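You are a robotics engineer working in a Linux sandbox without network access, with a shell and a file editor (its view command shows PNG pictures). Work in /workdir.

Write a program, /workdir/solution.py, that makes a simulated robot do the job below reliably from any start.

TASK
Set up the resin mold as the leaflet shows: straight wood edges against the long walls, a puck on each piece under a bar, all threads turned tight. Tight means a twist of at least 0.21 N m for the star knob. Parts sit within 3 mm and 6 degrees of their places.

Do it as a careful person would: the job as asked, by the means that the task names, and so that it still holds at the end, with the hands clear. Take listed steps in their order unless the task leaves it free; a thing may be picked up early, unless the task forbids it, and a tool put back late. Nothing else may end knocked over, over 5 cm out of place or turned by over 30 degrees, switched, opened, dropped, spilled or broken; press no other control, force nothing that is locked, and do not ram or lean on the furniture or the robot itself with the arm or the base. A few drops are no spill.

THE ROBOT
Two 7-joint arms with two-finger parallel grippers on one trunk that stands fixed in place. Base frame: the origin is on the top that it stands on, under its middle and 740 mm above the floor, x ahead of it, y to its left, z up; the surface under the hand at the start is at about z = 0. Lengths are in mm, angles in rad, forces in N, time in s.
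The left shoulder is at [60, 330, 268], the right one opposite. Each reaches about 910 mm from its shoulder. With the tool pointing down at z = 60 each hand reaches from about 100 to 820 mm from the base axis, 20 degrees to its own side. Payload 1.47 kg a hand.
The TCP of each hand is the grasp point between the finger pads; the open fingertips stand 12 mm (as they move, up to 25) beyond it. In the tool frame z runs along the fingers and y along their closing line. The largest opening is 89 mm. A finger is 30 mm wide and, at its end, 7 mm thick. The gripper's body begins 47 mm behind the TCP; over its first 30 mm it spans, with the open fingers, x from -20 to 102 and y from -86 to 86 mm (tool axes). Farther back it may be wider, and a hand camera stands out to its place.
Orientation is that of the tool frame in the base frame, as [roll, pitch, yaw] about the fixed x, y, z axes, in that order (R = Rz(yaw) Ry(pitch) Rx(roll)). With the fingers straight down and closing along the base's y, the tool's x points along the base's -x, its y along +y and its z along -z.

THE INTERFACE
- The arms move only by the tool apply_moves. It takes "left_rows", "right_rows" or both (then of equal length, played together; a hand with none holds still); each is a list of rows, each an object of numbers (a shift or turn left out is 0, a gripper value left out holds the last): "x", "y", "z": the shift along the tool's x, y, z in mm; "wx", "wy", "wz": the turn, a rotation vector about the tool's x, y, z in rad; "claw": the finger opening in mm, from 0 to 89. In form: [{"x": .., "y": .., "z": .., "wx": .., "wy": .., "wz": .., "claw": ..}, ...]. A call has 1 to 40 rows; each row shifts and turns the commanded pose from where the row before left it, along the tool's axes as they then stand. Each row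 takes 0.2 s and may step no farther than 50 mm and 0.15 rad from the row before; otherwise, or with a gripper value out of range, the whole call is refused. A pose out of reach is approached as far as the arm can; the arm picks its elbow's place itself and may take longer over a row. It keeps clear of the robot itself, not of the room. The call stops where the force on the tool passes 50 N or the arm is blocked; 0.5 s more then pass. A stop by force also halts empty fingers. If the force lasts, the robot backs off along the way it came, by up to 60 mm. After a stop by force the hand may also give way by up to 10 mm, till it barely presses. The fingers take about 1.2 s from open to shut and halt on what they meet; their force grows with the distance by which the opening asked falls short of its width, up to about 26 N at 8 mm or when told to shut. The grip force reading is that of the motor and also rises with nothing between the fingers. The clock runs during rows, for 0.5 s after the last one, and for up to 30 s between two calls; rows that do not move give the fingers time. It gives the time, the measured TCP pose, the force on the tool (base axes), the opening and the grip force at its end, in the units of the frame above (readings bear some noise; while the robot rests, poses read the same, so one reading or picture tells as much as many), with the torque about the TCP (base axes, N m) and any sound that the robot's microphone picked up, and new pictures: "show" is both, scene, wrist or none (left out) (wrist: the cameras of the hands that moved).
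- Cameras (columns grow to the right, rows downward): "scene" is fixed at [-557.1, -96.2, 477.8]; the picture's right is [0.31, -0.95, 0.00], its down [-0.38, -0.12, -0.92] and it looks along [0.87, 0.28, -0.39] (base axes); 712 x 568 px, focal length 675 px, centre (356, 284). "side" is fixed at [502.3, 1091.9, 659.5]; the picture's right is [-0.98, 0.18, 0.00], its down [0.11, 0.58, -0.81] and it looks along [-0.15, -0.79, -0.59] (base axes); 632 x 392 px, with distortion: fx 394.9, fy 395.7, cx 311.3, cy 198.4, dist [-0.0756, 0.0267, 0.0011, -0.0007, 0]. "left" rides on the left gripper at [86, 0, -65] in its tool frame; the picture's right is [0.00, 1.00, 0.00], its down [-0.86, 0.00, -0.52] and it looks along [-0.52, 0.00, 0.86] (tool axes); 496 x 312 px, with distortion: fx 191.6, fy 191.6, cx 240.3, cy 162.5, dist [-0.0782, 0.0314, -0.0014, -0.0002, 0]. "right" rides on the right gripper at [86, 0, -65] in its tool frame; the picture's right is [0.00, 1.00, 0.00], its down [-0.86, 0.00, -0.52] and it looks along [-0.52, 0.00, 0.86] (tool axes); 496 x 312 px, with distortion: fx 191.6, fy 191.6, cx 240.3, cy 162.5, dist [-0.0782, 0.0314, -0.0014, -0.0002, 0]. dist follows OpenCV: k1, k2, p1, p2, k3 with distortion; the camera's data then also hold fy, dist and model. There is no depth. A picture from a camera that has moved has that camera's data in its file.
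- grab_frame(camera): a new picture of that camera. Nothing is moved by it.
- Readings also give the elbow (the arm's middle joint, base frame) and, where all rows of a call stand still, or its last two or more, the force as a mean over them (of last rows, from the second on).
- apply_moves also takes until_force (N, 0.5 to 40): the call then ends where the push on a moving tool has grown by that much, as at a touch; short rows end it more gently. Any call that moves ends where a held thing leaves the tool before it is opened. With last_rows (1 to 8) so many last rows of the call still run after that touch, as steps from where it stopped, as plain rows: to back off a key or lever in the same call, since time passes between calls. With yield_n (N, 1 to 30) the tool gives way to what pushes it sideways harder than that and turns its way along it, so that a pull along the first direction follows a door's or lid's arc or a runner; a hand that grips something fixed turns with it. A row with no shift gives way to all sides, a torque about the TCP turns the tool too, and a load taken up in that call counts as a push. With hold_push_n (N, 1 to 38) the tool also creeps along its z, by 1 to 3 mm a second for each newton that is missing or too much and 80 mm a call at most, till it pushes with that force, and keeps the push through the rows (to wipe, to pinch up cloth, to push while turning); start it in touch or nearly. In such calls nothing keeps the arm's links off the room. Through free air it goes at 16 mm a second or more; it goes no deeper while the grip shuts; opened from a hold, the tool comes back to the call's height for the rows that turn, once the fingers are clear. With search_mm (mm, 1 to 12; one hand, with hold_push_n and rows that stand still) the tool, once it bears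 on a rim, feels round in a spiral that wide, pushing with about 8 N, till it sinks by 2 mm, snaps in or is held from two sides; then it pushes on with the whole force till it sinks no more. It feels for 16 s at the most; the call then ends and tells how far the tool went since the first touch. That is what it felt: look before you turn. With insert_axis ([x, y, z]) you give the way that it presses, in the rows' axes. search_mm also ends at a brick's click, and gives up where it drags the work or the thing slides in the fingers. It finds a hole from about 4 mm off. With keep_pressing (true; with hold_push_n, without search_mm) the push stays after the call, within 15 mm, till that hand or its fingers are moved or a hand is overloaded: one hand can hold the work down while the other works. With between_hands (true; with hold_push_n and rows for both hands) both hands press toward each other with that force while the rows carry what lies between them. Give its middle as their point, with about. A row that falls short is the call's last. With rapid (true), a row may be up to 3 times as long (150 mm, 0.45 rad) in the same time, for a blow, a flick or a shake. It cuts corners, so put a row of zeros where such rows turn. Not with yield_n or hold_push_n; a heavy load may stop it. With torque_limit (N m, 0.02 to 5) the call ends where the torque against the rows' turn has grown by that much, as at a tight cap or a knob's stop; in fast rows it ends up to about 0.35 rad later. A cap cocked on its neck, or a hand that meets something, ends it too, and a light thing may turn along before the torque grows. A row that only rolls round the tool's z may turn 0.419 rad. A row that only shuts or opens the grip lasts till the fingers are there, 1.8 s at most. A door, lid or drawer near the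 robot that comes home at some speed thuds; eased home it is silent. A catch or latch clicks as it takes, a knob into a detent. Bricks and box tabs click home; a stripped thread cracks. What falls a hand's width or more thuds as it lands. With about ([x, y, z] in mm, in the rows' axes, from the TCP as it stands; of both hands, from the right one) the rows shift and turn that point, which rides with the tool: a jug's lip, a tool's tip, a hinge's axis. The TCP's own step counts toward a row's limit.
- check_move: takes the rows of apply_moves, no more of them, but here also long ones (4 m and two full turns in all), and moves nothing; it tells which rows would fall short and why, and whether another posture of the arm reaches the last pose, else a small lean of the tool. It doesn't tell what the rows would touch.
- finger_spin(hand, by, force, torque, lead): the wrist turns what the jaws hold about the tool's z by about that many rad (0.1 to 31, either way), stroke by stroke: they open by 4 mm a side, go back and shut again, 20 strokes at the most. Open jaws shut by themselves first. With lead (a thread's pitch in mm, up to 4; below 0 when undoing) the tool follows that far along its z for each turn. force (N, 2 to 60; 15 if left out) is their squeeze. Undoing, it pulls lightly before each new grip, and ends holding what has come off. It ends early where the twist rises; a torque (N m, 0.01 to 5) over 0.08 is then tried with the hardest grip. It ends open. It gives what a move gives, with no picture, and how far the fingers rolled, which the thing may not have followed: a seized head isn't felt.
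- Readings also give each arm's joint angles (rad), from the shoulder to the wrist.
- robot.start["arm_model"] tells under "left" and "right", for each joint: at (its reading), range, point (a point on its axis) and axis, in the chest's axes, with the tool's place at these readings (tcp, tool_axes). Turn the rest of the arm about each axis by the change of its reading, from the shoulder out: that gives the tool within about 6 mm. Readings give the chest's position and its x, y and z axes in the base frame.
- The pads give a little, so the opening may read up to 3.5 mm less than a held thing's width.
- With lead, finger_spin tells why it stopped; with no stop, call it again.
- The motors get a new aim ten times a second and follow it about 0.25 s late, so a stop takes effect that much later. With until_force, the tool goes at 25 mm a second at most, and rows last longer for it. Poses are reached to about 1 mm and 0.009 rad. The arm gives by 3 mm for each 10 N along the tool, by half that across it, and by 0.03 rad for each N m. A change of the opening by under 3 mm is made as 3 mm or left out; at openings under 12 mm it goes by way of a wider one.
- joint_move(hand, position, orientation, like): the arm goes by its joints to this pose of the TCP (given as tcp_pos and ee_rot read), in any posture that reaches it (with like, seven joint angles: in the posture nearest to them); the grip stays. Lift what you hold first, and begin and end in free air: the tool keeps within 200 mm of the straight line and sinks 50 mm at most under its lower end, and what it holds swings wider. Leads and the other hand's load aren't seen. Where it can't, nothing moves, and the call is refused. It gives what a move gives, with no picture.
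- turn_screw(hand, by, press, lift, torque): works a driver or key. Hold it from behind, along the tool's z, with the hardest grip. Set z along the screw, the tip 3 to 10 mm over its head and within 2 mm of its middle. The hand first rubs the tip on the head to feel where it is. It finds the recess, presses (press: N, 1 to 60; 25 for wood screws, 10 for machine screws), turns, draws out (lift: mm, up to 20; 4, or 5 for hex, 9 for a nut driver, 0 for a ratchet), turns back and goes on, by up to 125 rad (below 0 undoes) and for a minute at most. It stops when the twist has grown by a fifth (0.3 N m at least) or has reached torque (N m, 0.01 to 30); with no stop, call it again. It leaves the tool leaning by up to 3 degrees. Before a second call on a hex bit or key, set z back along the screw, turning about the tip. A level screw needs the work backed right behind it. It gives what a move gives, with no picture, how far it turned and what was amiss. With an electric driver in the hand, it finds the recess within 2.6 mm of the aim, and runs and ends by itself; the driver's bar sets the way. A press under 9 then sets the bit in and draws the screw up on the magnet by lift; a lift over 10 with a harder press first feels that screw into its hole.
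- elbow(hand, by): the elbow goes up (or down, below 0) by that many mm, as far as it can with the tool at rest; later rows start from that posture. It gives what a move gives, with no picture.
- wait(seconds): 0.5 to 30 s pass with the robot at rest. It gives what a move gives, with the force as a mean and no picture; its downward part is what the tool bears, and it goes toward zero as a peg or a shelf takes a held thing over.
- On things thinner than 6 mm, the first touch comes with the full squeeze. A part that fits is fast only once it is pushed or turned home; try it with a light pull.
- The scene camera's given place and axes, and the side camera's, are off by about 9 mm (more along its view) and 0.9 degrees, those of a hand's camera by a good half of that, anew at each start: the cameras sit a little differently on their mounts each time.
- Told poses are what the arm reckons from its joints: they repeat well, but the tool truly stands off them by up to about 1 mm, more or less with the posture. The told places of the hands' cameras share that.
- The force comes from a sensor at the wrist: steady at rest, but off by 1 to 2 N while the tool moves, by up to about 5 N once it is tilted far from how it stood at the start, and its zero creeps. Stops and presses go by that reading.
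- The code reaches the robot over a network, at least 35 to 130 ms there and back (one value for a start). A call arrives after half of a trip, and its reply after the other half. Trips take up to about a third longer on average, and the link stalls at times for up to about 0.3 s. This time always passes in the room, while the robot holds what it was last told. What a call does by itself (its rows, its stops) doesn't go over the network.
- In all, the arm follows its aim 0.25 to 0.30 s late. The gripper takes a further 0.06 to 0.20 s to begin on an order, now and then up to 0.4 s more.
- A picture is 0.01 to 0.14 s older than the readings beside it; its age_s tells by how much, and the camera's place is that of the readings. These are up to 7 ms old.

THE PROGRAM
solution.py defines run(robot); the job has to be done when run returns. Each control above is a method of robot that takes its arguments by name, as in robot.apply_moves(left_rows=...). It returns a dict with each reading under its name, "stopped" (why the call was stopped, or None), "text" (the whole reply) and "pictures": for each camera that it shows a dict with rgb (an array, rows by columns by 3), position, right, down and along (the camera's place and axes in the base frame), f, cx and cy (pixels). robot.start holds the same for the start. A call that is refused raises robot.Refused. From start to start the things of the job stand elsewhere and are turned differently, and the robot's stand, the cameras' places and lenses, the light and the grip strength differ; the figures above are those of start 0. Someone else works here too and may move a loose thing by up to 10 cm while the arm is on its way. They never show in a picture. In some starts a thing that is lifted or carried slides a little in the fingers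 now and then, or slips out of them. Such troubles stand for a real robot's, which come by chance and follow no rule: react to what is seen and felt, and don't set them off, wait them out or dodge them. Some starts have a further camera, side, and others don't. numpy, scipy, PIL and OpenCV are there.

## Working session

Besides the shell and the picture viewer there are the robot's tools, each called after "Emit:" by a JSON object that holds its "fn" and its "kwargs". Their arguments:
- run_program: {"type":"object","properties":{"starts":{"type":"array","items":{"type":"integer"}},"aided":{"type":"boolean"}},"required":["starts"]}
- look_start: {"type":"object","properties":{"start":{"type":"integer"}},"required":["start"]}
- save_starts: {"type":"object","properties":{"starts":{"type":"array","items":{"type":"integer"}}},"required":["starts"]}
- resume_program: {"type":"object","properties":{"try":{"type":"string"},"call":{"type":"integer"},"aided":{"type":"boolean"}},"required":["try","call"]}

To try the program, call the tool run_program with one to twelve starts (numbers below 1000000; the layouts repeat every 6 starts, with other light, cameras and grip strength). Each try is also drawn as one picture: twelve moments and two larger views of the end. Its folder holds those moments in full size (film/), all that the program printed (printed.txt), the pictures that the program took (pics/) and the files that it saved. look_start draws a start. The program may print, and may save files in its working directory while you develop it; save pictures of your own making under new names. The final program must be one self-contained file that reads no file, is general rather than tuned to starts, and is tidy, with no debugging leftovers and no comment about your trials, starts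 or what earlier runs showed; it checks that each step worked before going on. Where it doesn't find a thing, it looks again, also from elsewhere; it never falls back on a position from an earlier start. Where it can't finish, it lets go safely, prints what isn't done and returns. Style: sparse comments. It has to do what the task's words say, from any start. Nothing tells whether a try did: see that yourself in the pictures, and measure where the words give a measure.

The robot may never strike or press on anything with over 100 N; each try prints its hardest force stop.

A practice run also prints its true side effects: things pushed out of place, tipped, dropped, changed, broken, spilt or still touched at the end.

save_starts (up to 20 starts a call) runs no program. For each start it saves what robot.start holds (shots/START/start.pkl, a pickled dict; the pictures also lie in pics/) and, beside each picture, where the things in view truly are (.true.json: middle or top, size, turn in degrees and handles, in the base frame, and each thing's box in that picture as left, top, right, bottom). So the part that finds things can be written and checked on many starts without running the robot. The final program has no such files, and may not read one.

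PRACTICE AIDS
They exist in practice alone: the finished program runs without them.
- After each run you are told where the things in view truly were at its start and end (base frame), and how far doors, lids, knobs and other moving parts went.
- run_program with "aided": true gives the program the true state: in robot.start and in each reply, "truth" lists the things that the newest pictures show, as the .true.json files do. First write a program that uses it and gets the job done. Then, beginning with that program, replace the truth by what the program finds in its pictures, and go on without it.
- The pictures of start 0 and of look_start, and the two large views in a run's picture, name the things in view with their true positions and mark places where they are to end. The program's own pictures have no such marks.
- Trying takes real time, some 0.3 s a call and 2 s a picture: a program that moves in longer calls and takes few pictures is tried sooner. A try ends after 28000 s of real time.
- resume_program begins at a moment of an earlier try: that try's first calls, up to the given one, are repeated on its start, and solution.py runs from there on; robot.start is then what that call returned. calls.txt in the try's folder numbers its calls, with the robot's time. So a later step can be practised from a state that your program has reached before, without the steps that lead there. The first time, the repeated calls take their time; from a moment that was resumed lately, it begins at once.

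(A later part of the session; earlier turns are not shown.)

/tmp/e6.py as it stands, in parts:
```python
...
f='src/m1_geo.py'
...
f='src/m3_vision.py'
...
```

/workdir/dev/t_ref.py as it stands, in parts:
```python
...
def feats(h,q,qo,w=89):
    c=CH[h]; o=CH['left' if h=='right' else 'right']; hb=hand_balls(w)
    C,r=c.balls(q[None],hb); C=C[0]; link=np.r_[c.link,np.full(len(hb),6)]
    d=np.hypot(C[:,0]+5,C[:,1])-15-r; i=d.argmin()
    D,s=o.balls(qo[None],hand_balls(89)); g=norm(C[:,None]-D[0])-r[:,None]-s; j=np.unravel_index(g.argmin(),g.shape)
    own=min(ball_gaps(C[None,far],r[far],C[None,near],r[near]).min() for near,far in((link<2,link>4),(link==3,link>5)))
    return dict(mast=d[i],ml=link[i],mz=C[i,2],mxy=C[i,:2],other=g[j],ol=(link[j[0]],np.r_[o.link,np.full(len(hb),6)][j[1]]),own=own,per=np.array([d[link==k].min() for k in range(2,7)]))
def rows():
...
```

```bash
cd /workdir && cat src/m5_arm.py
```

```text
# ---------------------------------------------------------------- arms

AXES = ("x", "y", "z", "wx", "wy", "wz")
SWEEP = np.array([1, 1, 0.7, 0.7, 0.5, 0.5, 0.2])  # how far each joint moves the arm
HOVER = 105.0  # height of a carried part's underside, and of empty fingertips
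BARRED = 999.0  # cost of a posture that is not to be tried again


def tool_pose(p, yaw, tilt=0.0):
    """Fingers down, the camera toward yaw and raised by tilt."""
    return frame(rz(yaw) @ DOWN @ ry(tilt), p)


class Arm:
    def __init__(self, robot, name):
        self.robot, self.name = robot, name
        self.chain = Chain(robot.start, name)
        self.mount = np.zeros(6)
        self.bias = np.zeros(3)  # of the read position, against that told with pictures
        self.green = np.array([115.0, 140.0, 112.0])
        self.world = self.other = self.held = self.in_hand = self.grip = None
        self.shunned = []  # postures that led to trouble
        self.read(robot.start)

    def read(self, reply, expected=None):
        """Takes in the readings. The aim is an estimate of the commanded pose, from which rows count."""
        self.q = np.array(reply[f"{self.name}_joint angles"])
        self.pose = frame(Rot.from_euler("xyz", reply[f"{self.name}_ee_rot"]).as_matrix(),
                          reply[f"{self.name}_tcp_pos"] - self.bias)
        miss = np.zeros(6) if expected is None else between(self.pose, expected)
        self.aim = self.pose @ twist(miss / 2 * (norm(miss[:3]) < 3))
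        self.opening = float(np.clip(reply[f"{self.name}_gripper_width"], 0, OPEN))
        if self.held and (self.opening < self.grip - 5 or "left the tool" in str(reply["stopped"])):
            part, self.held = self.held, None
            # Now it may lie on any side.
            part.pose, part.sure = at(*self.pose[:2, 3]) @ part.kind.rest(-Z), False
            raise Trouble(f"the {part.kind.name} slipped out")
        return reply

    # Planning

    def hand_gap(self, T, opening, skip=()):
        balls = hand_balls(opening)
        P = apply(T, balls[:, :3])
        return (np.minimum(self.world.distance(P, skip), self.world.body_distance(P)) - balls[:, 3]).min()

    def outer_balls(self, wide=False):
        opening = OPEN if wide and not self.held else self.opening
        balls = hand_balls(opening)
        balls = np.r_[balls[balls[:, 3] > 9], [(0, s * (opening / 2 + 4), z, 16) for s in (1, -1) for z in (8, -15)]]
        if self.held is None:
            return balls
        kind = self.held.kind
        r = max(kind.half[1], kind.height / 2) * 1.15
        x = np.linspace(-1, 1, 1 + int(kind.half[0] / 12)) * max(kind.half[0] - r / 2, 0) * bool(kind.ways)
        P = apply(self.in_hand, np.c_[x, 0 * x, 0 * x + kind.height / 2])
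        return np.r_[balls, np.c_[P, 0 * x + r]]

    def gaps(self, Q, hand=False, other=False):
        """Clearances of the arm's links in each posture; on request also of the hand, and from the other arm."""
        balls = self.outer_balls()
        C, r = self.chain.balls(Q, balls)
        link = np.r_[self.chain.link, np.full(len(balls), 6)]
        free = (link > 0) & (hand | (link < 6))
        world = np.minimum(self.world.distance(C[:, free], (self.held,)), C[:, free, 2]) - r[free]
        gaps = [np.where(mine, world, 999) for mine in (link[free] < 6, link[free] == 6)]
        if hand:
            gaps.append(self.world.body_distance(C[:, link == 6]) - r[link == 6] + 12)
        for near, far in ((link < 2, link > 4), (link == 3, link > 5)):
            gaps.append(ball_gaps(C[:, far], r[far], C[:, near], r[near]))
        if other:
            gaps.append(ball_gaps(C, r, *self.other.chain.balls(self.other.q[None], self.other.outer_balls())))
        return np.stack([gap.min(1) for gap in gaps], 1)

    def gap(self, Q, hand=False, other=False):
        return self.gaps(Q, hand, other).min(1)

    def apart(self, Q, others):
        """For each posture of the other arm, its least clearance from this arm in the postures Q."""
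        C, r = self.chain.balls(Q, self.outer_balls(True))
        D, s = self.other.chain.balls(others, self.other.outer_balls())
        return np.array([ball_gaps(C, r, d[None], s).min() for d in D])

    def parks(self):
        """Free postures with the hand drawn in high, in the sector where the arm is now."""
        turns = np.arange(-2.6, 1.5, 0.25)
        Q = np.array([[self.chain.folded(radius, 325) + [turn, 0, 0, 0, 0, 0, np.clip(self.q[6], -1.5, 1.5)]
                       for radius in (230, 320)] for turn in turns])
        free = self.gap(Q.reshape(-1, 7), True).reshape(-1, 2) > 25
        sectors = ndimage.label(free.any(1))[0]
        x, y, _ = self.pose[:3, 3] - self.chain.shoulder
        own = sectors[np.argmin(abs(turns - self.chain.sign[0] * np.arctan2(y, x)) + 9 * (sectors == 0))]
        return Q[free & (sectors == own)[:, None]]

    def strain(self, Q):
        """Cost of postures that are cramped, near a singularity or far from the present one."""
        weakest = np.linalg.svd(self.chain.jacobian(Q)[0], compute_uv=False)[:, -1]
        sag = self.chain.shoulder[2] + 297 - self.chain.frames(Q)[1][:, 2]
        return (3 * np.maximum(0, 0.6 - self.chain.slack(Q)) + 8 * np.maximum(0, 0.3 - weakest) + sag / 150
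                + 0.3 * Q[:, 2] ** 2 + 2 * (Q[:, 5] < 0) + 5 * np.maximum(0, Q[:, 5] - 1.9)
                + 0.1 * norm(Q - self.q) + self.dread(Q))

    def intrusion(self, Q):
        """Cost of postures that leave the other arm little room to wait in; infinite where they leave none."""
        if norm(self.chain.frames(Q[-1])[3][:2] - self.other.chain.shoulder[:2]) > 480:
            return 0
        apart = self.apart(Q, self.other.parks()).max(initial=0)
        return crowding(apart) if apart > 20 else np.inf

    def dread(self, Q):
        """Cost of postures like those that led to trouble, and of others that put the hand in the same way."""
        cost, (p, R) = 0, self.chain.frames(Q)[3:]
        for q in self.shunned:
            T = self.chain.pose(q)
            alike = np.exp(-(norm(p - T[:3, 3]) / 50) ** 2 - 5 * ((R - T[:3, :3]) ** 2).sum((1, 2)))
            cost += np.where(norm(Q - q) < 0.3, BARRED, 3 * np.exp(-2 * norm(Q - q) ** 2) + 1.5 * alike)
        return cost

    def trace(self, Q, poses):
        """The postures along straight moves through the poses, and the least clearance on the way."""
        track = [Q]
        for A, B in zip(poses, poses[1:]):
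            v = between(A, B)
            for t in np.linspace(0, 1, 2 + int(norm(v[:3]) / 35 + norm(v[3:]) / 0.3))[1:]:
                track.append(self.chain.follow(track[-1], A @ twist(v * t)))
        track = np.array(track)
        gap = self.gap(track.reshape(-1, 7)).reshape(len(track), -1).min(0)
        jump = abs(np.diff(track, axis=0, prepend=Q[None])).max((0, 2))
        smooth = (self.chain.slack(track).min(0) > 0.2) & (jump < 0.45)
        arrived = norm(self.chain.frames(track[-1])[3] - poses[-1][:3, 3]) < 1
        return track, np.where(smooth & arrived, gap, -99)

    def station(self, poses, other=False):
        """The cost and track of the best posture at poses[0] for going on through the rest; infinite for none."""
        Q = self.chain.postures(poses[0])
        Q = Q[self.chain.frames(Q)[1][:, 2] > 250]
        if not len(Q) or not len(self.chain.postures(poses[-1], 40)):
            return np.inf, None
        gap = self.gap(Q, other=other)
        cost = self.strain(Q) + crowding(gap)
        Q = Q[np.argsort(np.where(gap > 10, cost, np.inf))[:(gap > 10).sum()][:48:4]]
        if not len(Q):
            return np.inf, None
        track, gap = self.trace(Q, poses)
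        cost = np.where(gap > 10, self.strain(Q) + crowding(gap), np.inf)
        return (cost.min(), track[:, cost.argmin()]) if cost.min() < BARRED else (np.inf, None)

    def route(self, goal):
        """Postures to pass through on the way to the goal, or None."""
        ends = np.array([self.q, goal])
        floor = self.gaps(ends, True, True) - 3
        tips, axes = self.chain.frames(ends)[3:]
        lowest, highest = min(*tips[:, 2], 140) - 30, max(*tips[:, 2], 400) + 60
        most_tilt, most_bend = max(axes[:, 2, 2].max() + 0.3, -0.4 if self.held else 0.5), max(*ends[:, 5], 1.9) + 0.2

        def free(Q):
            margin = (floor + 50 * norm((Q[:, None] - ends) * SWEEP)[..., None]).min(1).clip(max=15)
            p, R = self.chain.frames(Q)[3:]
            return ((self.gaps(Q, True, True) > margin).all(1) & (self.chain.slack(Q) > 0.1) & (Q[:, 5] < most_bend)
                    & (R[:, 2, 2] < most_tilt) & (p[:, 2] > lowest) & (p[:, 2] < highest))

        def passable(a, b):
            Q = np.linspace(a, b, 3 + int(26 * abs(b - a) @ SWEEP))
            p = self.chain.frames(Q)[3]
            straight = norm(p - np.linspace(p[0], p[-1], len(p))).max() < 150
            return straight and p[:, 2].min() > min(p[0, 2], p[-1, 2]) - 35 and free(Q[1:-1]).all()

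        if passable(*ends):
            return [goal]
        seeds = [ends]
        for _ in range(5):
            seeds.append(np.array([self.chain.follow(q, at(z=50) @ self.chain.pose(q)) for q in seeds[-1]]))
        seeds = np.array(seeds)
        near = np.r_[seeds[1:].reshape(-1, 7), self.samples(seeds, 100, 0.2, np.random.default_rng(0))]
        near = near[free(near)]
        return (shortest(np.r_[ends, near], passable, 60)
                or shortest(np.r_[ends, self.explore(seeds, free)], passable, 900))

    def samples(self, seeds, count, noise, rng):
        """Postures between those near the start and near the goal, and drawn-in ones."""
        t = rng.uniform(-0.1, 1.1, (count, 7)) * 0.4 + rng.uniform(0, 0.6, (count, 1))
        a, b = (seeds[rng.integers(len(seeds), size=count), k] for k in (0, 1))
        Q = a + t * (b - a)
        for q in Q[::3]:
            heading = q[0] + q[2] * np.cos(q[1])
            q[:6] = heading, *self.chain.folded(*rng.uniform((200, 260), (420, 400)))[1:6]
        return Q + rng.normal(size=(count, 7)) * rng.uniform(0, noise, (count, 1))

    def explore(self, seeds, free):
        """Grows a tree from each end, and returns the postures along the branches where they meet."""
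        rng = np.random.default_rng(1)
        trees = [([q], [0]) for q in seeds[0]]

        def grow(nodes, parents, targets):
            known = np.array(nodes)
            gap = norm((targets[:, None] - known) * SWEEP)
            start, length = gap.argmin(1), gap.min(1)
            t = np.minimum(1, np.arange(1, 15) * 0.04 / (length[:, None] + 1e-9))
            Q = known[start, None] + t[..., None] * (targets - known[start])[:, None]
            steps = np.cumprod(free(Q.reshape(-1, 7)).reshape(t.shape), 1).sum(1)
            moved = np.nonzero(steps > 1)[0]
            nodes += list(Q[moved, steps[moved] - 1])
            parents += list(start[moved])
            return len(known) + np.arange(len(moved)), moved, t[moved, steps[moved] - 1] == 1

        for turn in range(160):
            own, other = trees[turn % 2], trees[1 - turn % 2]
            fresh = grow(*own, self.samples(seeds, 20, 0.3 + turn / 40, rng))[0]
            for _ in range(4):
                if not len(fresh):
                    break
                tips, moved, met = grow(*other, np.array(own[0])[fresh])
                fresh = fresh[moved]
                if met.any():
                    way = []
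                    for (nodes, parents), i in ((own, fresh[met][0]), (other, tips[met][0])):
                        while i:
                            way += list(np.linspace(nodes[i], nodes[parents[i]], 2, endpoint=False))
                            i = parents[i]
                    return np.array(way)
        return np.zeros((0, 7))

    # Moving

    @contextmanager
    def at_risk(self, q):
        """The posture is shunned from now on, unless the block ends well."""
        self.shunned.append(q)
        yield
        self.shunned.pop()

    def call(self, control, **arguments):
        try:
            return getattr(self.robot, control)(**arguments)
        except self.robot.Refused as error:
            raise Trouble(f"{control} was refused: {error}") from error

    def rows(self, rows, **options):
        reply = self.call("apply_moves", **{f"{self.name}_rows": rows}, **options)
        expected = reduce(np.matmul, [twist([row.get(k, 0) for k in AXES]) for row in rows], self.aim)
        self.read(reply, None if reply["stopped"] else expected)
        return reply

    def steps(self, poses, size):
        rows = []
        for A, B, step in zip((self.aim, *poses), poses, np.broadcast_to(size, len(poses))):
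            v = between(A, B)
            count = max(1, int(np.ceil(max(norm(v[:3]) / step, norm(v[3:]) / 0.12))))
            v /= count
            rows += [dict(zip(AXES, [*Rot.from_rotvec(-i * v[3:]).apply(v[:3]).tolist(), *v[3:].tolist()]))
                     for i in range(count)]
        return rows

    def reaches(self, *poses):
        return "fall short" not in self.call("check_move", **{f"{self.name}_rows": self.steps(poses, 20)})["text"]

    def move(self, *poses, size=25.0, **options):
        """Goes straight through the poses, in steps of the given sizes; returns why it stopped early, or None."""
        rows = self.steps(poses, size)
        for i in range(0, len(rows), 40):
            stopped = self.rows(rows[i:i + 40], **options)["stopped"]
            if stopped:
                return stopped
        return None

    def glide(self, *poses, size=25.0, **options):
        stopped = self.move(*poses, size=size, **options)
        if stopped or norm(between(self.pose, poses[-1])[:3]) > 4:
            raise Trouble(f"the {self.name} arm did not arrive: {stopped}")

    def rise(self):
        missing = self.world.tallest() + 20 - (self.aim @ at(z=reach_of_tips(self.opening)))[2, 3]
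        if missing > 5:
            self.glide(raised(self.aim, min(10, missing / 2)), raised(self.aim, missing), size=(5, 15))

    def claw(self, opening):
        self.rows([{"claw": float(opening)}, {}])

    def travel(self, goal):
        if (goal == self.q).all():
            return
        with self.at_risk(goal):
            for _ in range(3):
                for q in self.route(goal) or ():
                    self.swing(q)
                    if abs(self.q - q).max() > 0.35:
                        break
                if norm(between(self.pose, self.chain.pose(goal)) * [1, 1, 1, 100, 100, 100]) < 5:
                    return
            raise Trouble(f"the {self.name} arm finds no free way")

    def swing(self, q, splits=2):
        """A joint move. Close to the robot itself those are refused; there the hand goes in short straight moves."""
        T = self.chain.pose(q)
        try:
            reply = self.robot.joint_move(hand=self.name, position=T[:3, 3].tolist(), like=q.tolist(),
                                          orientation=Rot.from_matrix(T[:3, :3]).as_euler("xyz").tolist())
        except self.robot.Refused as error:
            if splits:
                self.swing((self.q + q) / 2, splits - 1)
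                self.swing(q, splits - 1)
            elif self.trace(self.q[None], [self.aim, T])[1][0] > 8 and self.reaches(T):
                self.glide(T)
            else:
                raise Trouble(f"the {self.name} arm cannot go on: {error}") from error
            return
        if self.read(reply)["stopped"]:
            raise Trouble(f"the {self.name} arm was stopped: {reply['stopped']}")

    def look(self):
        view = View(self.rows([{}], show="wrist")["pictures"][self.name], self)
        self.bias += 0.3 * (self.pose - view.tool)[:3, 3]
        return view


def crowding(gap):
    return (np.maximum(0, 50 - gap) / 20) ** 2


def shortest(Q, passable, budget):
    """The shortest way from Q[0] to Q[1] over the other postures; only promising steps are checked."""
    length = norm((Q[:, None] - Q) * SWEEP)
    length = 0.3 + length + 0.15 * length ** 2
    checked = {}
    while len(checked) < budget:
        parent = dijkstra(length, indices=0, return_predecessors=True)[1]
        if parent[1] < 0:
            break
        path = [1]
        while path[0]:
            path.insert(0, parent[path[0]])
        for i, j in zip(path, path[1:]):
            if (i, j) not in checked:
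                checked[i, j] = passable(Q[i], Q[j])
            if not checked[i, j]:
                length[i, j] = length[j, i] = 0
                break
        else:
            return list(Q[path[1:]])
    return None
```

```bash
cd /workdir && cat src/m1_geo.py src/m2_kin.py
```

```text
"""Sets up the resin mold: walls, wood, pucks, bars and star knobs. Lengths in mm."""
import itertools
from collections import Counter
from contextlib import contextmanager
from functools import reduce

import cv2
import numpy as np
from scipy import ndimage
from scipy.sparse.csgraph import dijkstra
from scipy.spatial.transform import Rotation as Rot


class Trouble(Exception):
    """A step did not work out and may be tried again."""


FAULTS = (Trouble, ValueError, IndexError, cv2.error)  # the fits can fail on an odd picture


def log(*a):
    pass


# ---------------------------------------------------------------- geometry

X, Y, Z = np.eye(3)


def norm(v):
    return np.sqrt(np.einsum("...i,...i", v, v))


def unit(v):
    return v / np.maximum(norm(v), 1e-9)[..., None]


def rz(a):
    c, s, o = np.cos(a), np.sin(a), np.zeros_like(a, float)
    return np.stack([c, -s, o, s, c, o, o, o, o + 1], -1).reshape(np.shape(a) + (3, 3))


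def ry(a):
    c, s, o = np.cos(a), np.sin(a), np.zeros_like(a, float)
    return np.stack([c, o, s, o, o + 1, o, -s, o, c], -1).reshape(np.shape(a) + (3, 3))


def frame(R, p=(0, 0, 0)):
    T = np.eye(4)
    T[:3, :3], T[:3, 3] = R, p
    return T


def at(x=0.0, y=0.0, z=0.0, yaw=0.0):
    return frame(rz(yaw), (x, y, z))


def raised(T, by):
    return at(z=by) @ T


def above(T, by):
    """A tool pose drawn upward, square to its fingers' closing line."""
    return at(*by * unit(Z - T[2, 1] * T[:3, 1])) @ T


def twist(v):
    return frame(Rot.from_rotvec(v[3:]).as_matrix(), v[:3])


def inv(T):
    return frame(T[:3, :3].T, -T[:3, :3].T @ T[:3, 3])


def apply(T, P):
    return P @ T[:3, :3].T + T[:3, 3]


def between(A, B):
    D = inv(A) @ B
    return np.r_[D[:3, 3], Rot.from_matrix(D[:3, :3]).as_rotvec()]


def yaw_of(T):
    return np.arctan2(T[1, 0], T[0, 0])


def upright(T):
    return T[2, 2] > 0.7


def lifted(P, z):
    return np.concatenate([P, np.full(P.shape[:-1] + (1,), float(z))], -1)


def beyond(*excess):
    """Signed distance from a solid, given how far points lie outside it in each direction."""
    return np.sqrt(sum(np.maximum(d, 0) ** 2 for d in excess)) + np.minimum(reduce(np.maximum, excess), 0)


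def box_distance(P, half, height):
    return beyond(abs(P[..., 0]) - half[0], abs(P[..., 1]) - half[1], abs(P[..., 2] - height / 2) - height / 2)


def post_distance(P, x, y, radius, top):
    return beyond(np.sqrt((P[..., 0] - x) ** 2 + (P[..., 1] - y) ** 2) - radius, P[..., 2] - top)


def ball_gaps(C, r, D, s):
    """Clearance of each ball (C, r) from the balls (D, s), for many postures."""
    square = norm(C)[:, None] ** 2 + norm(D)[..., None] ** 2 - 2 * D @ C.swapaxes(1, 2)
    return (np.sqrt(abs(square)) - s[:, None]).min(1) - r


def densest(P, radius):
    """The points about the place where they lie thickest."""
    near = norm(P[::1 + len(P) // 200, None] - P) < radius
    return P[near[near.sum(1).argmax()]] if len(P) else P


def grid(low, high, cell):
    return np.stack(np.meshgrid(*[np.arange(a, b, cell) for a, b in zip(low, high)], indexing="ij"), -1)


def rectangle(length, width):
    return np.array([[-1, -1], [1, -1], [1, 1], [-1, 1]]) * [length / 2, width / 2]


def circle(radius, count=24):
    a = np.linspace(0, 2 * np.pi, count, endpoint=False)
    return radius * np.c_[np.cos(a), np.sin(a)]


def rim(polygon, step):
    """Points along a counterclockwise polygon and their outward normals."""
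    points, normals = [], []
    for a, b in zip(polygon, np.roll(polygon, -1, 0)):
        count = max(1, int(norm(b - a) / step))
        for t in (np.arange(count) + 1) / (count + 1):
            points.append(a + t * (b - a))
            normals.append(unit(b - a)[::-1] * [1, -1])
    return np.array(points), np.array(normals)


def subdivided(points, step):
    runs = [np.linspace(a, b, 1 + int(norm(b - a) / step), endpoint=False) for a, b in zip(points, points[1:])]
    return np.vstack([*runs, points[-1]])


def surface(outline, sections):
    """Points all over a solid, and their outward normals scaled by the area that each stands for.

    Each section scales the outline in x and y and lifts it to a height.
    """
    size = np.r_[abs(outline).max(0), 1]
    step = np.clip(size[0] / 20, 2.5, 5)
    ring = lifted(subdivided(np.r_[outline, outline[:1]], step), 1)
    mesh = subdivided(np.array(sections) * size, 0.8 * step)[:, None] / size * ring
    a, b, c, d = mesh[:-1, :-1], mesh[:-1, 1:], mesh[1:, 1:], mesh[1:, :-1]
    points, facets = (a + b + c + d).reshape(-1, 3) / 4, np.cross(c - a, d - b).reshape(-1, 3) / 2
    order = np.random.default_rng(0).permutation(np.nonzero(norm(facets) > 0.01)[0])
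    return points[order], facets[order]


# ---------------------------------------------------------------- the kit

class Kind:
    def __init__(self, name, colour, outline, height, ways, holes=(), bore=3.6, foot=0, bevel=0.0):
        self.name, self.colour, self.outline, self.height, self.bevel = name, colour, outline, height, bevel
        self.ways = ways  # orientations that look alike; 0 for round parts
        self.foot = foot  # height at which the outline begins
        self.half = abs(outline).max(0)
        self.points, self.normals = rim(outline, 2 if self.half[1] < 30 else 3)
        self.bores = np.array([p + (x, 0) for x in holes for p in circle(bore, 16)]).reshape(-1, 2)
        self.bore_normals = np.tile(-circle(1, 16), (len(holes), 1))
        cells = grid(0.8 - self.half, self.half, 1.5 if self.half[1] < 30 else 10).reshape(-1, 2)
        depth, turned = (np.array([cv2.pointPolygonTest(np.float32(outline), p, True) for p in (s * cells).tolist()])
                         for s in (1, -1))
        self.inside = cells[depth > 2]
        self.notches = cells[(depth < -1) & (turned > 1.5)]
        self.centre = height / 2 * Z
        hub = [(0.55, 0, 0), (0.55, 0.55, 0), (0.55, 0.55, foot)] if foot else [(1, 0, 0)]
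        self.skin, self.facets = surface(outline, hub + [(1, 1, foot), (1, 1, height), (1, 0, height)])
        self.reversible = not foot and np.allclose(*[np.sort(s * outline[:, 0] + 1e3 * outline[:, 1]) for s in (1, -1)])
        sides = [Z, X, Y] if ways else [Z, X]
        # The sides that can be up when it rests.
        self.sides = sides if self.reversible else sides + ([-Z, unit(1.15 * X + Z)] if foot else [-Z, -X, -Y])

    def turns(self, flips=False):
        """The turns that leave the part looking the same; on request also those that turn it over."""
        count = self.ways or 12
        turns = [at(yaw=2 * np.pi * i / count) for i in range(count)]
        return turns + [T @ frame(ry(np.pi), 2 * self.centre) for T in turns if flips and self.reversible]

    def rest(self, up):
        """The pose in which the part rests over the origin with that side up."""
        ahead = unit(Z - up[2] * up) if up[0] else X
        R = np.array([ahead, np.cross(up, ahead), up])
        return frame(R, -R @ self.centre - ((self.skin - self.centre) @ up).min() * Z)

    def span(self, T):
        """How low and how high the part reaches in that pose."""
        extent = abs(T[2, :3]) @ np.r_[self.half, self.height / 2]
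        return apply(T, self.centre)[2] + np.array([-extent, extent])

    def distance(self, P):
        if self.ways:
            return box_distance(P, self.half, self.height)
        return beyond(norm(P[..., :2]) - self.half[0], abs(P[..., 2] - self.height / 2) - self.height / 2)


def grooved_wall():
    notches = [[(x + 6.5, 10), (x + 6.5, 5), (x - 6.5, 5), (x - 6.5, 10)] for x in (112, 0, -112)]
    return np.array([(-128, -10), (128, -10), (128, 10), *sum(notches, []), (-128, 10)], float)


def live_edge(widths):
    x = np.r_[-49, np.arange(-45, 46, 5), 49]
    y = np.r_[widths[0], widths, widths[-1]] - 20.5
    return np.array([(-49, -20.5), (49, -20.5), *zip(x[::-1], y[::-1])])


BASE = Kind("base", "white", rectangle(280, 180), 14.5, 2)
LONG = Kind("long wall", "blue", grooved_wall(), 40, 1, (-56, 56))
CROSS = Kind("cross wall", "blue", rectangle(124, 12), 40, 2)
WALNUT = Kind("walnut piece", "brown", live_edge([31.4, 30.4, 30.3, 31, 31.8, 32.2, 32.3, 32.7, 34, 36.6,
                                                  39.2, 40.4, 40.5, 39.9, 39.2, 39, 39, 38.1, 36.5]), 24, 1)
MAPLE = Kind("maple piece", "tan", live_edge([32.8, 34, 36, 38.5, 40.4, 40.8, 40.5, 39.6, 39.2, 39.2,
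                                              38.8, 37.4, 35.5, 33, 31.4, 30.6, 31.2, 31.8, 32.4]), 24, 1)
PUCK = Kind("puck", "red", circle(12.5), 16, 0, bevel=0.45)
BAR = Kind("clamp bar", "white", rectangle(168, 24), 10, 2, (-68, 68))
KNOB = Kind("star knob", "black", circle(14.6), 20, 0, (0,), bore=3.0, foot=8)
WOOD = (WALNUT, MAPLE)

STUDS = [(x, y) for x in (-56, 56) for y in (-68, 68)]
STUD_TOP = 79

# The leaflet's steps: each kind and its places on the base, whose +y points to the leaflet.
STEPS = [
    (LONG, [at(0, 68, 15, np.pi), at(0, -68, 15)]),
    (CROSS, [at(x, 0, 15, np.pi / 2) for x in (0, -112, 112)]),
    (WALNUT, [at(x, -37.5, 15) for x in (-56, 56)]),
    (MAPLE, [at(x, 37.5, 15, np.pi) for x in (-56, 56)]),
    (PUCK, [at(x, y, 39) for x in (-56, 56) for y in (-40, 40)]),
    (BAR, [at(x, 0, 55, np.pi / 2) for x in (-56, 56)]),
    (KNOB, [at(x, y, 65) for x, y in STUDS]),
]


# ---------------------------------------------------------------- the robot's shape

UPPER = np.array([52.5, 0, 293.0])
FORE = np.array([-77.5, 0, 342.5])
HAND = np.array([-76.0, 0, 246.8])
FLIP = np.diag([-1.0, -1.0, 1.0])
DOWN = np.diag([1.0, -1.0, -1.0])
CAMERA = frame(ry(-0.543) @ rz(np.pi / 2), (85.7, 0, -65.2))
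OPEN = 89.0

# Capsules of the left arm: link, both ends, radius.
LINKS = [
    (0, (0, 0, -110), (0, 20, 0), 46), (1, (0, -72, 0), (0, -72, 95), 46), (1, (0, -36, 105), (0, 0, 115), 46),
    (1, (0, 0, 150), (0, 0, 220), 45), (2, (-30, -8, -40), (0, -20, 0), 45), (3, (0, 55, 0), (-77.5, 35, 70), 44),
    (3, (-77.5, 0, 100), (-77.5, 0, 170), 42), (4, (0, 20, -140), (0, 40, -110), 36),
    (4, (0, 40, -75), (0, 40, 0), 35), (5, (0, -25, 0), (-76, 0, 0), 43), (5, (-76, 0, 35), (-76, 0, 100), 41)]


def reach_of_tips(opening):
    return np.sqrt(54.7 ** 2 - (opening / 2 - 9.5) ** 2) - 30


def hand_balls(opening):
    """The gripper as balls (x, y, z, radius) in the tool frame."""
    tip, y = reach_of_tips(opening), opening / 2
    side = [(x, y + 3.5, tip - z, 3.5) for x in np.linspace(-12, 12, 5) for z in (3, 9, 16, 24, 33, 42)]
    side += [(x, y + r, tip - z, r) for x in (-3, 3) for z, r in ((17, 6), (24, 6), (32, 6), (43, 7.5), (58, 13))]
    side += [(x, 37 + 0.81 * y, tip - z, 12) for x in (-6, 6) for z in (68, 80)]
    side += [(0, 45, -88, 18), (0, 24, -68, 24), (0, 16, -100, 33), (0, 12, -130, 35)]
    side += [(-46, 9, z, 17) for z in (-91, -109)]
    middle = [(0, 0, -68, 24), (91, 0, -81, 25), (60, 0, -105, 10)]
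    return np.vstack([side, np.array(side) * [1, -1, 1, 1], middle])


class Chain:
    def __init__(self, start, hand):
        model = start["arm_model"][hand]
        self.shoulder = np.add(model["point"][0], start["chest position"])
        self.range = np.array(model["range"])
        up = np.sign(model["axis"][0][2])
        self.sign = np.array([up, 1, up, 1, up, 1, up])
        balls = [(link, p * [1, -up, 1], r) for link, a, b, r in LINKS
                 for p in np.linspace(a, b, 2 + int(norm(np.subtract(a, b)) / 45))]
        self.link, self.centre, self.radius = map(np.array, zip(*balls))

    def frames(self, q):
        q = np.asarray(q) * self.sign
        R, axes = np.eye(3), []
        for j in range(7):
            R = R @ (ry if j % 2 else rz)(q[..., j])
            axes.append(R)
        elbow = self.shoulder + axes[2] @ UPPER
        wrist = elbow + axes[3] @ FORE
        return axes, elbow, wrist, wrist + axes[5] @ HAND, R @ FLIP

    def pose(self, q):
        p, R = self.frames(q)[3:]
        return frame(R, p)

    def balls(self, Q, hand):
        """Centres and radii of the balls of the arm and of the given hand, for many postures."""
        axes, elbow, wrist, p, R = self.frames(Q)
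        origins = [0 * elbow + self.shoulder, elbow, wrist]
        parts = [origins[k // 2][:, None] + self.centre[self.link == k] @ axes[k].swapaxes(1, 2) for k in range(6)]
        parts.append(p[:, None] + hand[:, :3] @ R.swapaxes(1, 2))
        return np.concatenate(parts, 1), np.r_[self.radius, hand[:, 3]]

    def postures(self, T, count=120):
        """The postures that reach a tool pose, sampled over the last joint."""
        q7 = np.linspace(-2.85, 2.85, count)
        R6 = T[:3, :3] @ FLIP @ rz(-q7)
        reach = T[:3, 3] - R6 @ HAND - self.shoulder
        l1, l2 = norm(UPPER), norm(FORE)
        bend = (norm(reach) ** 2 - l1 ** 2 - l2 ** 2) / (2 * l1 * l2)
        keep = abs(bend) < 0.985
        q7, R6, u = q7[keep], R6[keep], unit(reach[keep])
        q4 = np.arccos(bend[keep]) + np.arctan2(UPPER[0], UPPER[2]) - np.arctan2(FORE[0], FORE[2])
        w = unit(UPPER + ry(q4) @ FORE)
        fore = ry(q4)[..., 2]
        along = (fore * w).sum(-1)
        across = fore - along[:, None] * w
        lean = (R6[..., 1] * u).sum(-1)
        e1 = R6[..., 1] - lean[:, None] * u
        cos = -along * lean / np.maximum(norm(across) * norm(e1), 1e-9)
        e1, across = unit(e1), unit(across)
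        found = []
        for side in (1, -1):
            n = cos[:, None] * e1 + side * np.sqrt(np.clip(1 - cos ** 2, 0, 1))[:, None] * np.cross(u, e1)
            R3 = np.stack([u, n, np.cross(u, n)], -1) @ np.stack([w, across, np.cross(w, across)], -2)
            M = (R3 @ ry(q4)).swapaxes(1, 2) @ R6
            q5, q6 = np.arctan2(-M[:, 0, 1], M[:, 1, 1]), np.arctan2(-M[:, 2, 0], M[:, 2, 2])
            for s in (1, -1):
                q1 = np.arctan2(s * R3[:, 1, 2], s * R3[:, 0, 2])
                q2 = s * np.arccos(np.clip(R3[:, 2, 2], -1, 1))
                q3 = np.arctan2(s * R3[:, 2, 1], -s * R3[:, 2, 0])
                found.append((np.stack([q1, q2, q3, q4, q5, q6, q7], -1) * self.sign)[abs(cos) <= 1])
        Q = np.concatenate(found)
        return Q[(self.slack(Q) > 0.2) & (abs(Q[:, 2]) < 1.9) & (abs(Q[:, 4]) < 1.9)]

    def folded(self, radius, z):
        """The plain posture with the tool straight down, so far ahead of the shoulder and so high."""
        wrist = np.array([radius + HAND[0], z + HAND[2] - self.shoulder[2]])
        l1, l2 = norm(UPPER), norm(FORE)
        bend = np.arccos((wrist @ wrist - l1 ** 2 - l2 ** 2) / (2 * l1 * l2))
        q2 = np.arctan2(*wrist) - np.arctan2(l2 * np.sin(bend), l1 + l2 * np.cos(bend)) - np.arctan2(*UPPER[::2])
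        q4 = bend + np.arctan2(*UPPER[::2]) - np.arctan2(*FORE[::2])
        return np.array([0, q2, 0, q4, 0, np.pi - q2 - q4, 0])

    def slack(self, q):
        return np.minimum(q - self.range[:, 0], self.range[:, 1] - q).min(-1)

    def jacobian(self, q):
        axes, elbow, wrist, p, R = self.frames(q)
        pivots = [self.shoulder] * 3 + [elbow, wrist, wrist, p]
        columns = []
        for j in range(7):
            axis = axes[j][..., 1 if j % 2 else 2] * self.sign[j]
            columns.append(np.concatenate([np.cross(axis, p - pivots[j]) / 300, axis], -1))
        return np.stack(columns, -1), p, R

    def follow(self, q, T):
        """The posture that a short straight move to T leads to."""
        for _ in range(3):
            J, p, R = self.jacobian(q)
            turn = Rot.from_matrix(T[:3, :3] @ R.swapaxes(-1, -2)).as_rotvec()
            error = np.concatenate([(T[:3, 3] - p) / 300, turn], -1)
            Jt = J.swapaxes(-1, -2)
            q = q + (Jt @ np.linalg.solve(J @ Jt + 1e-4 * np.eye(6), error[..., None]))[..., 0]
        return q
```

```bash
cd /workdir && cat tools/ed.py && cat dev/t_ref.py && cat dev/x_run.py && ls runs | tail -40
```

```text
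def sub(f,a,b,n=1):
    f='/workdir/'+f; s=open(f).read(); assert s.count(a)>=1,(f,a); assert n!=1 or s.count(a)==1,(f,a,s.count(a)); open(f,'w').write(s.replace(a,b))
def cut(f,a,b,new):
    """replace from the start of a up to (not including) b"""
    f='/workdir/'+f; s=open(f).read(); assert s.count(a)==1,(a,s.count(a)); i=s.index(a); j=len(s) if b is None else s.index(b,i+1); open(f,'w').write(s[:i]+new+s[j:])
from sol import *
import re,glob,pickle,sys
np.set_printoptions(precision=2,suppress=True,linewidth=200)
start=pickle.load(open('/workdir/shots/0/start.pkl','rb'))
CH={h:Chain(start,h) for h in('left','right')}
def feats(h,q,qo,w=89):
    c=CH[h]; o=CH['left' if h=='right' else 'right']; hb=hand_balls(w)
    C,r=c.balls(q[None],hb); C=C[0]; link=np.r_[c.link,np.full(len(hb),6)]
    d=np.hypot(C[:,0]+5,C[:,1])-15-r; i=d.argmin()
    D,s=o.balls(qo[None],hand_balls(89)); g=norm(C[:,None]-D[0])-r[:,None]-s; j=np.unravel_index(g.argmin(),g.shape)
    own=min(ball_gaps(C[None,far],r[far],C[None,near],r[near]).min() for near,far in((link<2,link>4),(link==3,link>5)))
    return dict(mast=d[i],ml=link[i],mz=C[i,2],mxy=C[i,:2],other=g[j],ol=(link[j[0]],np.r_[o.link,np.full(len(hb),6)][j[1]]),own=own,per=np.array([d[link==k].min() for k in range(2,7)]))
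def rows():
  for f in sorted(glob.glob('/workdir/runs/0[234]*/trace.txt')):
    Q={}
    for l in open(f):
        t=l.split()
        if len(t)<3: continue
        if t[1]=='REFUSED' and t[2]=='joint_move':
            h=re.search(r"'hand': '(\w+)'",l)[1]; like=np.array(eval(re.search(r"'like': (\[.*?\])",l)[1]))
            if len(Q)==2: yield f.split('/')[3],t[0],0,h,like,Q[h],Q['left' if h=='right' else 'right'],l.split('} ')[-1].strip()
        elif ' q=[' in l and t[3] in CH:
            h=t[3]; q=np.array(eval(re.search(r" q=(\[.*?\])",l)[1]))
            if len(Q)==2 and t[2]=='joint_move': yield f.split('/')[3],t[0],1,h,q,Q[h],Q['left' if h=='right' else 'right'],np.array(eval(re.search(r"like=(\[.*?\])",l)[1]))
            Q[h]=q
if __name__=='__main__':
  seen=set(); ok=[]
  for run,n,good,h,q,q0,qo,x in rows():
    F=feats(h,q,qo)
    if good: ok.append((F['mast'],run,n,h,F,q)); continue
    if (run,tuple(q.round(2))) in seen: continue
    seen.add((run,tuple(q.round(2))))
    print(run,n,h[0],q,'mast',F['per'].round(),'z%.0f'%F['mz'],F['mxy'].round(),'other %.0f'%F['other'],*F['ol'],'own %.0f'%F['own'],x[:22])
  print('accepted',len(ok))
  for m,run,n,h,F,q in sorted(ok,key=lambda o:o[4]['per'][:4].min())[:25]: print(run,n,h[0],q,'mast',F['per'].round(),'z%.0f'%F['mz'],F['mxy'].round())
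_run,_Job=run,Job
def run(robot):
    import sys; sys.path.insert(0,'/workdir/dev')
    from rec import Rec
    import state
    resumed=robot.start['time_s']>0
    robot=Rec(robot); G=globals()
    def say(*a):
        robot.say(*a)
        if a[0]=='@': state.dump(robot.job,G,f'state{robot.n}.pkl')
        if a[0]=='@' and not robot.w.get('told'):
            robot.w['told']=1; robot.say([(p.kind.name,*p.pose[:2,3].round().tolist()) for p in robot.job.world.parts],*[a.mount for a in robot.job.arms])
    def make(r):
        G['Job']=_Job
        if resumed:
            job=state.load(G,r,open('/workdir/dev/resume.txt').read().strip()); _Job.survey=lambda s:None; job.grasps={k:grasps(k) for k in GRIPS}; job.ways_in={}
            for a in job.arms: a.read(r.start)
        else: job=_Job(r)
        r.job=job; return job
    G['log']=say; G['Job']=make
    try: _run(robot)
    finally: robot.save(); print('calls',robot.n,'time',round(robot.t))
032_start85
033_start68
033_start72
033_start73
033_start85
034_start86
034_start87
034_start88
034_start89
034_start90
034_start91
035_start92
035_start93
035_start94
035_start95
035_start96
035_start97
036_start100
036_start101
036_start102
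036_start95
036_start98
036_start99
037_start102
037_start103
037_start104
037_start105
037_start106
037_start98
038_start105
038_start106
038_start98
039_start104
040_start104
040_start92
040_start94
041_start104
042_start104
043_start104
044_start104
```

```bash
cd /workdir/dev && cat > t_ref2.py <<'EOF'
from t_ref import *
ok=[];bad=[]
seen=set()
for run,n,good,h,q,q0,qo,x in rows():
    if good:
        Q=np.linspace(q0,q,12)
        Fs=[feats(h,qq,qo) for qq in Q]
        F=min(Fs,key=lambda f:f['other'])
        ok.append((F['other'],run,n,h,F['ol'],feats(h,q,qo)['other']))
    elif 'other arm' in x:
        if (run,tuple(q.round(2))) in seen: continue
        seen.add((run,tuple(q.round(2))))
        Q=np.linspace(q0,q,12)
        Fs=[feats(h,qq,qo) for qq in Q]
        F=min(Fs,key=lambda f:f['other'])
        bad.append((F['other'],run,n,h,F['ol'],feats(h,q,qo)['other'],x[:60]))
print(len(ok))
for o in sorted(ok,key=lambda o:o[0])[:40]: print('ok %.0f'%o[0],*o[1:4],*o[4],'end %.0f'%o[5])
for o in sorted(bad,key=lambda o:o[0]): print('BAD %.0f'%o[0],*o[1:4],*o[4],'end %.0f'%o[5],o[6])
EOF
OMP_NUM_THREADS=1 python t_ref2.py
```

```text
4665
ok -10 024_start60 37 right 6 6 end 14
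ok -4 029_start0 785 left 6 6 end 43
ok -3 029_start0 604 left 6 6 end 38
ok -3 033_start85 383 left 5 6 end 2
ok -3 030_start78 298 right 6 0 end 38
ok 0 028_start62 206 right 5 6 end 0
ok 0 029_start0 613 left 5 6 end 26
ok 1 026_start61 17 left 5 6 end 1
ok 2 033_start73 365 left 5 6 end 11
ok 2 029_start0 593 left 5 6 end 17
ok 2 024_start60 68 right 5 6 end 12
ok 3 033_start68 607 right 6 6 end 178
ok 3 028_start62 170 right 6 1 end 365
ok 3 029_start0 782 left 5 6 end 20
ok 3 030_start78 263 right 6 0 end 11
ok 4 029_start0 603 left 6 6 end 4
ok 4 026_start61 29 left 5 6 end 62
ok 4 028_start68 624 right 5 6 end 9
ok 4 030_start79 396 left 5 6 end 137
ok 5 029_start0 609 left 5 6 end 228
ok 5 033_start73 375 left 5 6 end 86
ok 5 028_start72 205 right 6 0 end 147
ok 5 030_start79 386 left 5 6 end 7
ok 5 029_start0 773 left 5 6 end 9
ok 6 028_start66 698 right 5 6 end 47
ok 6 033_start72 377 left 6 6 end 40
ok 6 024_start60 38 right 6 6 end 14
ok 7 030_start76 349 left 5 6 end 20
ok 7 029_start0 772 left 6 6 end 26
ok 7 028_start71 428 left 5 6 end 34
ok 7 029_start4 402 left 5 6 end 7
ok 7 029_start4 403 left 5 6 end 22
ok 8 033_start85 393 left 5 6 end 84
ok 8 028_start64 364 left 5 6 end 39
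ok 8 028_start66 281 left 6 5 end 148
ok 8 029_start0 382 right 6 0 end 17
ok 8 029_start4 381 left 5 6 end 43
ok 8 033_start72 362 left 5 6 end 32
ok 9 029_start0 594 left 6 6 end 66
ok 9 028_start67 304 left 5 6 end 45
```

```bash
cd /workdir && grep -n "trouble\|walnut\|maple" runs/040_start94/log.txt | cut -c1-260 | head -50; grep -h "Trying again" runs/03[4-7]*/printed.txt | cut -c1-110 | sort | uniq -c | sort -rn
```

```text
24:c45 p19 [('star knob', 207.0, 240.0), ('star knob', 289.0, 384.0), ('star knob', 298.0, 301.0), ('star knob', 332.0, 431.0), ('long wall', 499.0, 517.0), ('long wall', 590.0, 476.0), ('cross wall', 744.0, 454.0), ('cross wall', 656.0, 331.0), ('cross wall',
110:c147 p44 walnut piece right [143 177] -> [321 169] slot 0.50 2.00 2.80 [1.5 0.42 -0.06 2.1 0.04 0.62 0.97] [1.05 0.5 0.05 1.91 -0.03 0.73 0.32]
135:c178 p51 walnut piece right [24 116] -> [397 252] slot 0.50 5.60 3.70 [0.32 1.48 1.57 2.24 -1.5 1.51 1.82] [1.04 0.84 0.01 1.32 -0.01 0.98 0.26]
138:c196 p53 trouble the right arm cannot go on: it found no way there; nothing moved
157:c224 p60 walnut piece right [22 120] -> [397 254] slot 0.50 5.60 5.90 [0.34 1.45 1.56 2.23 -1.48 1.48 1.82] [1.56 1.03 -0.81 1.27 0.75 1.14 -0.11]
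158:c232 p60 trouble the right arm cannot go on: it found no way there; nothing moved
163:c238 p62 walnut piece right [22 120] -> [393 252] slot 0.50 8.00 5.80 [-2.81 -1.45 -1.58 2.23 -1.48 1.48 1.82] [1.57 1.02 -0.81 1.29 0.76 1.14 -0.11]
164:c239 p62 trouble the right arm finds no free way
169:c245 p64 walnut piece right [22 120] -> [393 252] slot 0.80 11.70 5.20 [0.34 1.65 1.64 2.24 -1.59 1.68 1.84] [0.53 1.02 0.84 1.32 -0.77 1.14 0.64]
172:c261 p66 trouble the right arm cannot go on: it found no way there; nothing moved
177:c277 p68 trouble the right arm cannot go on: it found no way there; nothing moved
178:c292 p68 trouble the right arm cannot go on: it found no way there; nothing moved
179:c297 p68 trouble the right arm cannot go on: it found no way there; nothing moved
184:c304 p70 walnut piece left [22 120] -> [394 251] slot 1.50 5.20 2.40 [1.77 -0.25 0.12 2.93 -0.16 0.7 2.75] [0.36 -0.1 -0.05 2.78 -0.62 0.42 1.67]
209:c338 p77 maple piece left [213 59] -> [427 223] slot 0.50 2.20 2.40 [1.03 -0.1 -0.03 2.83 -0.01 0.41 -1.32] [0.33 0.04 -0.01 2.59 0 0.51 1.12]
234:c368 p84 maple piece left [101 -30] -> [130 70] spot 2.10 2.30 1.50 [1.16 -0.01 0.13 2.75 1.32 0.46 0.88] [1.14 0.12 -0.07 2.52 0.33 0.98 0.3] [0 0 1] [0 0 1] [0.5 -0 -0.87] [-21.73 -0.15 38.95]
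242:c387 p88 maple piece left [130 69] -> [349 143] slot 1.00 2.00 2.30 [1.48 -0.07 -0.3 2.74 0.22 0.69 -2.67] [0.7 -0.05 0.01 2.7 -0.52 0.54 1.97]
     19 Trying again: the cross wall is not where it was
     11 Trying again: a cross wall was not found
      6 Trying again: the long wall slipped out
      4 Trying again: the walnut piece has turned in the fingers
      4 Trying again: the right arm cannot go on: it found no way there; nothing moved
      2 Trying again: the walnut piece is not where it was
      2 Trying again: the puck is not where it was
      1 Trying again: the walnut piece was not gripped
      1 Trying again: the puck was not gripped
      1 Trying again: the puck slipped out
      1 Trying again: the maple piece is not where it was
      1 Trying again: the maple piece has turned in the fingers
      1 Trying again: the long wall was not gripped
      1 Trying again: the long wall lies the other way round
      1 Trying again: the cross wall was not gripped
      1 Trying again: the cross wall slipped out
      1 Trying again: the clamp bar is not where it was
```

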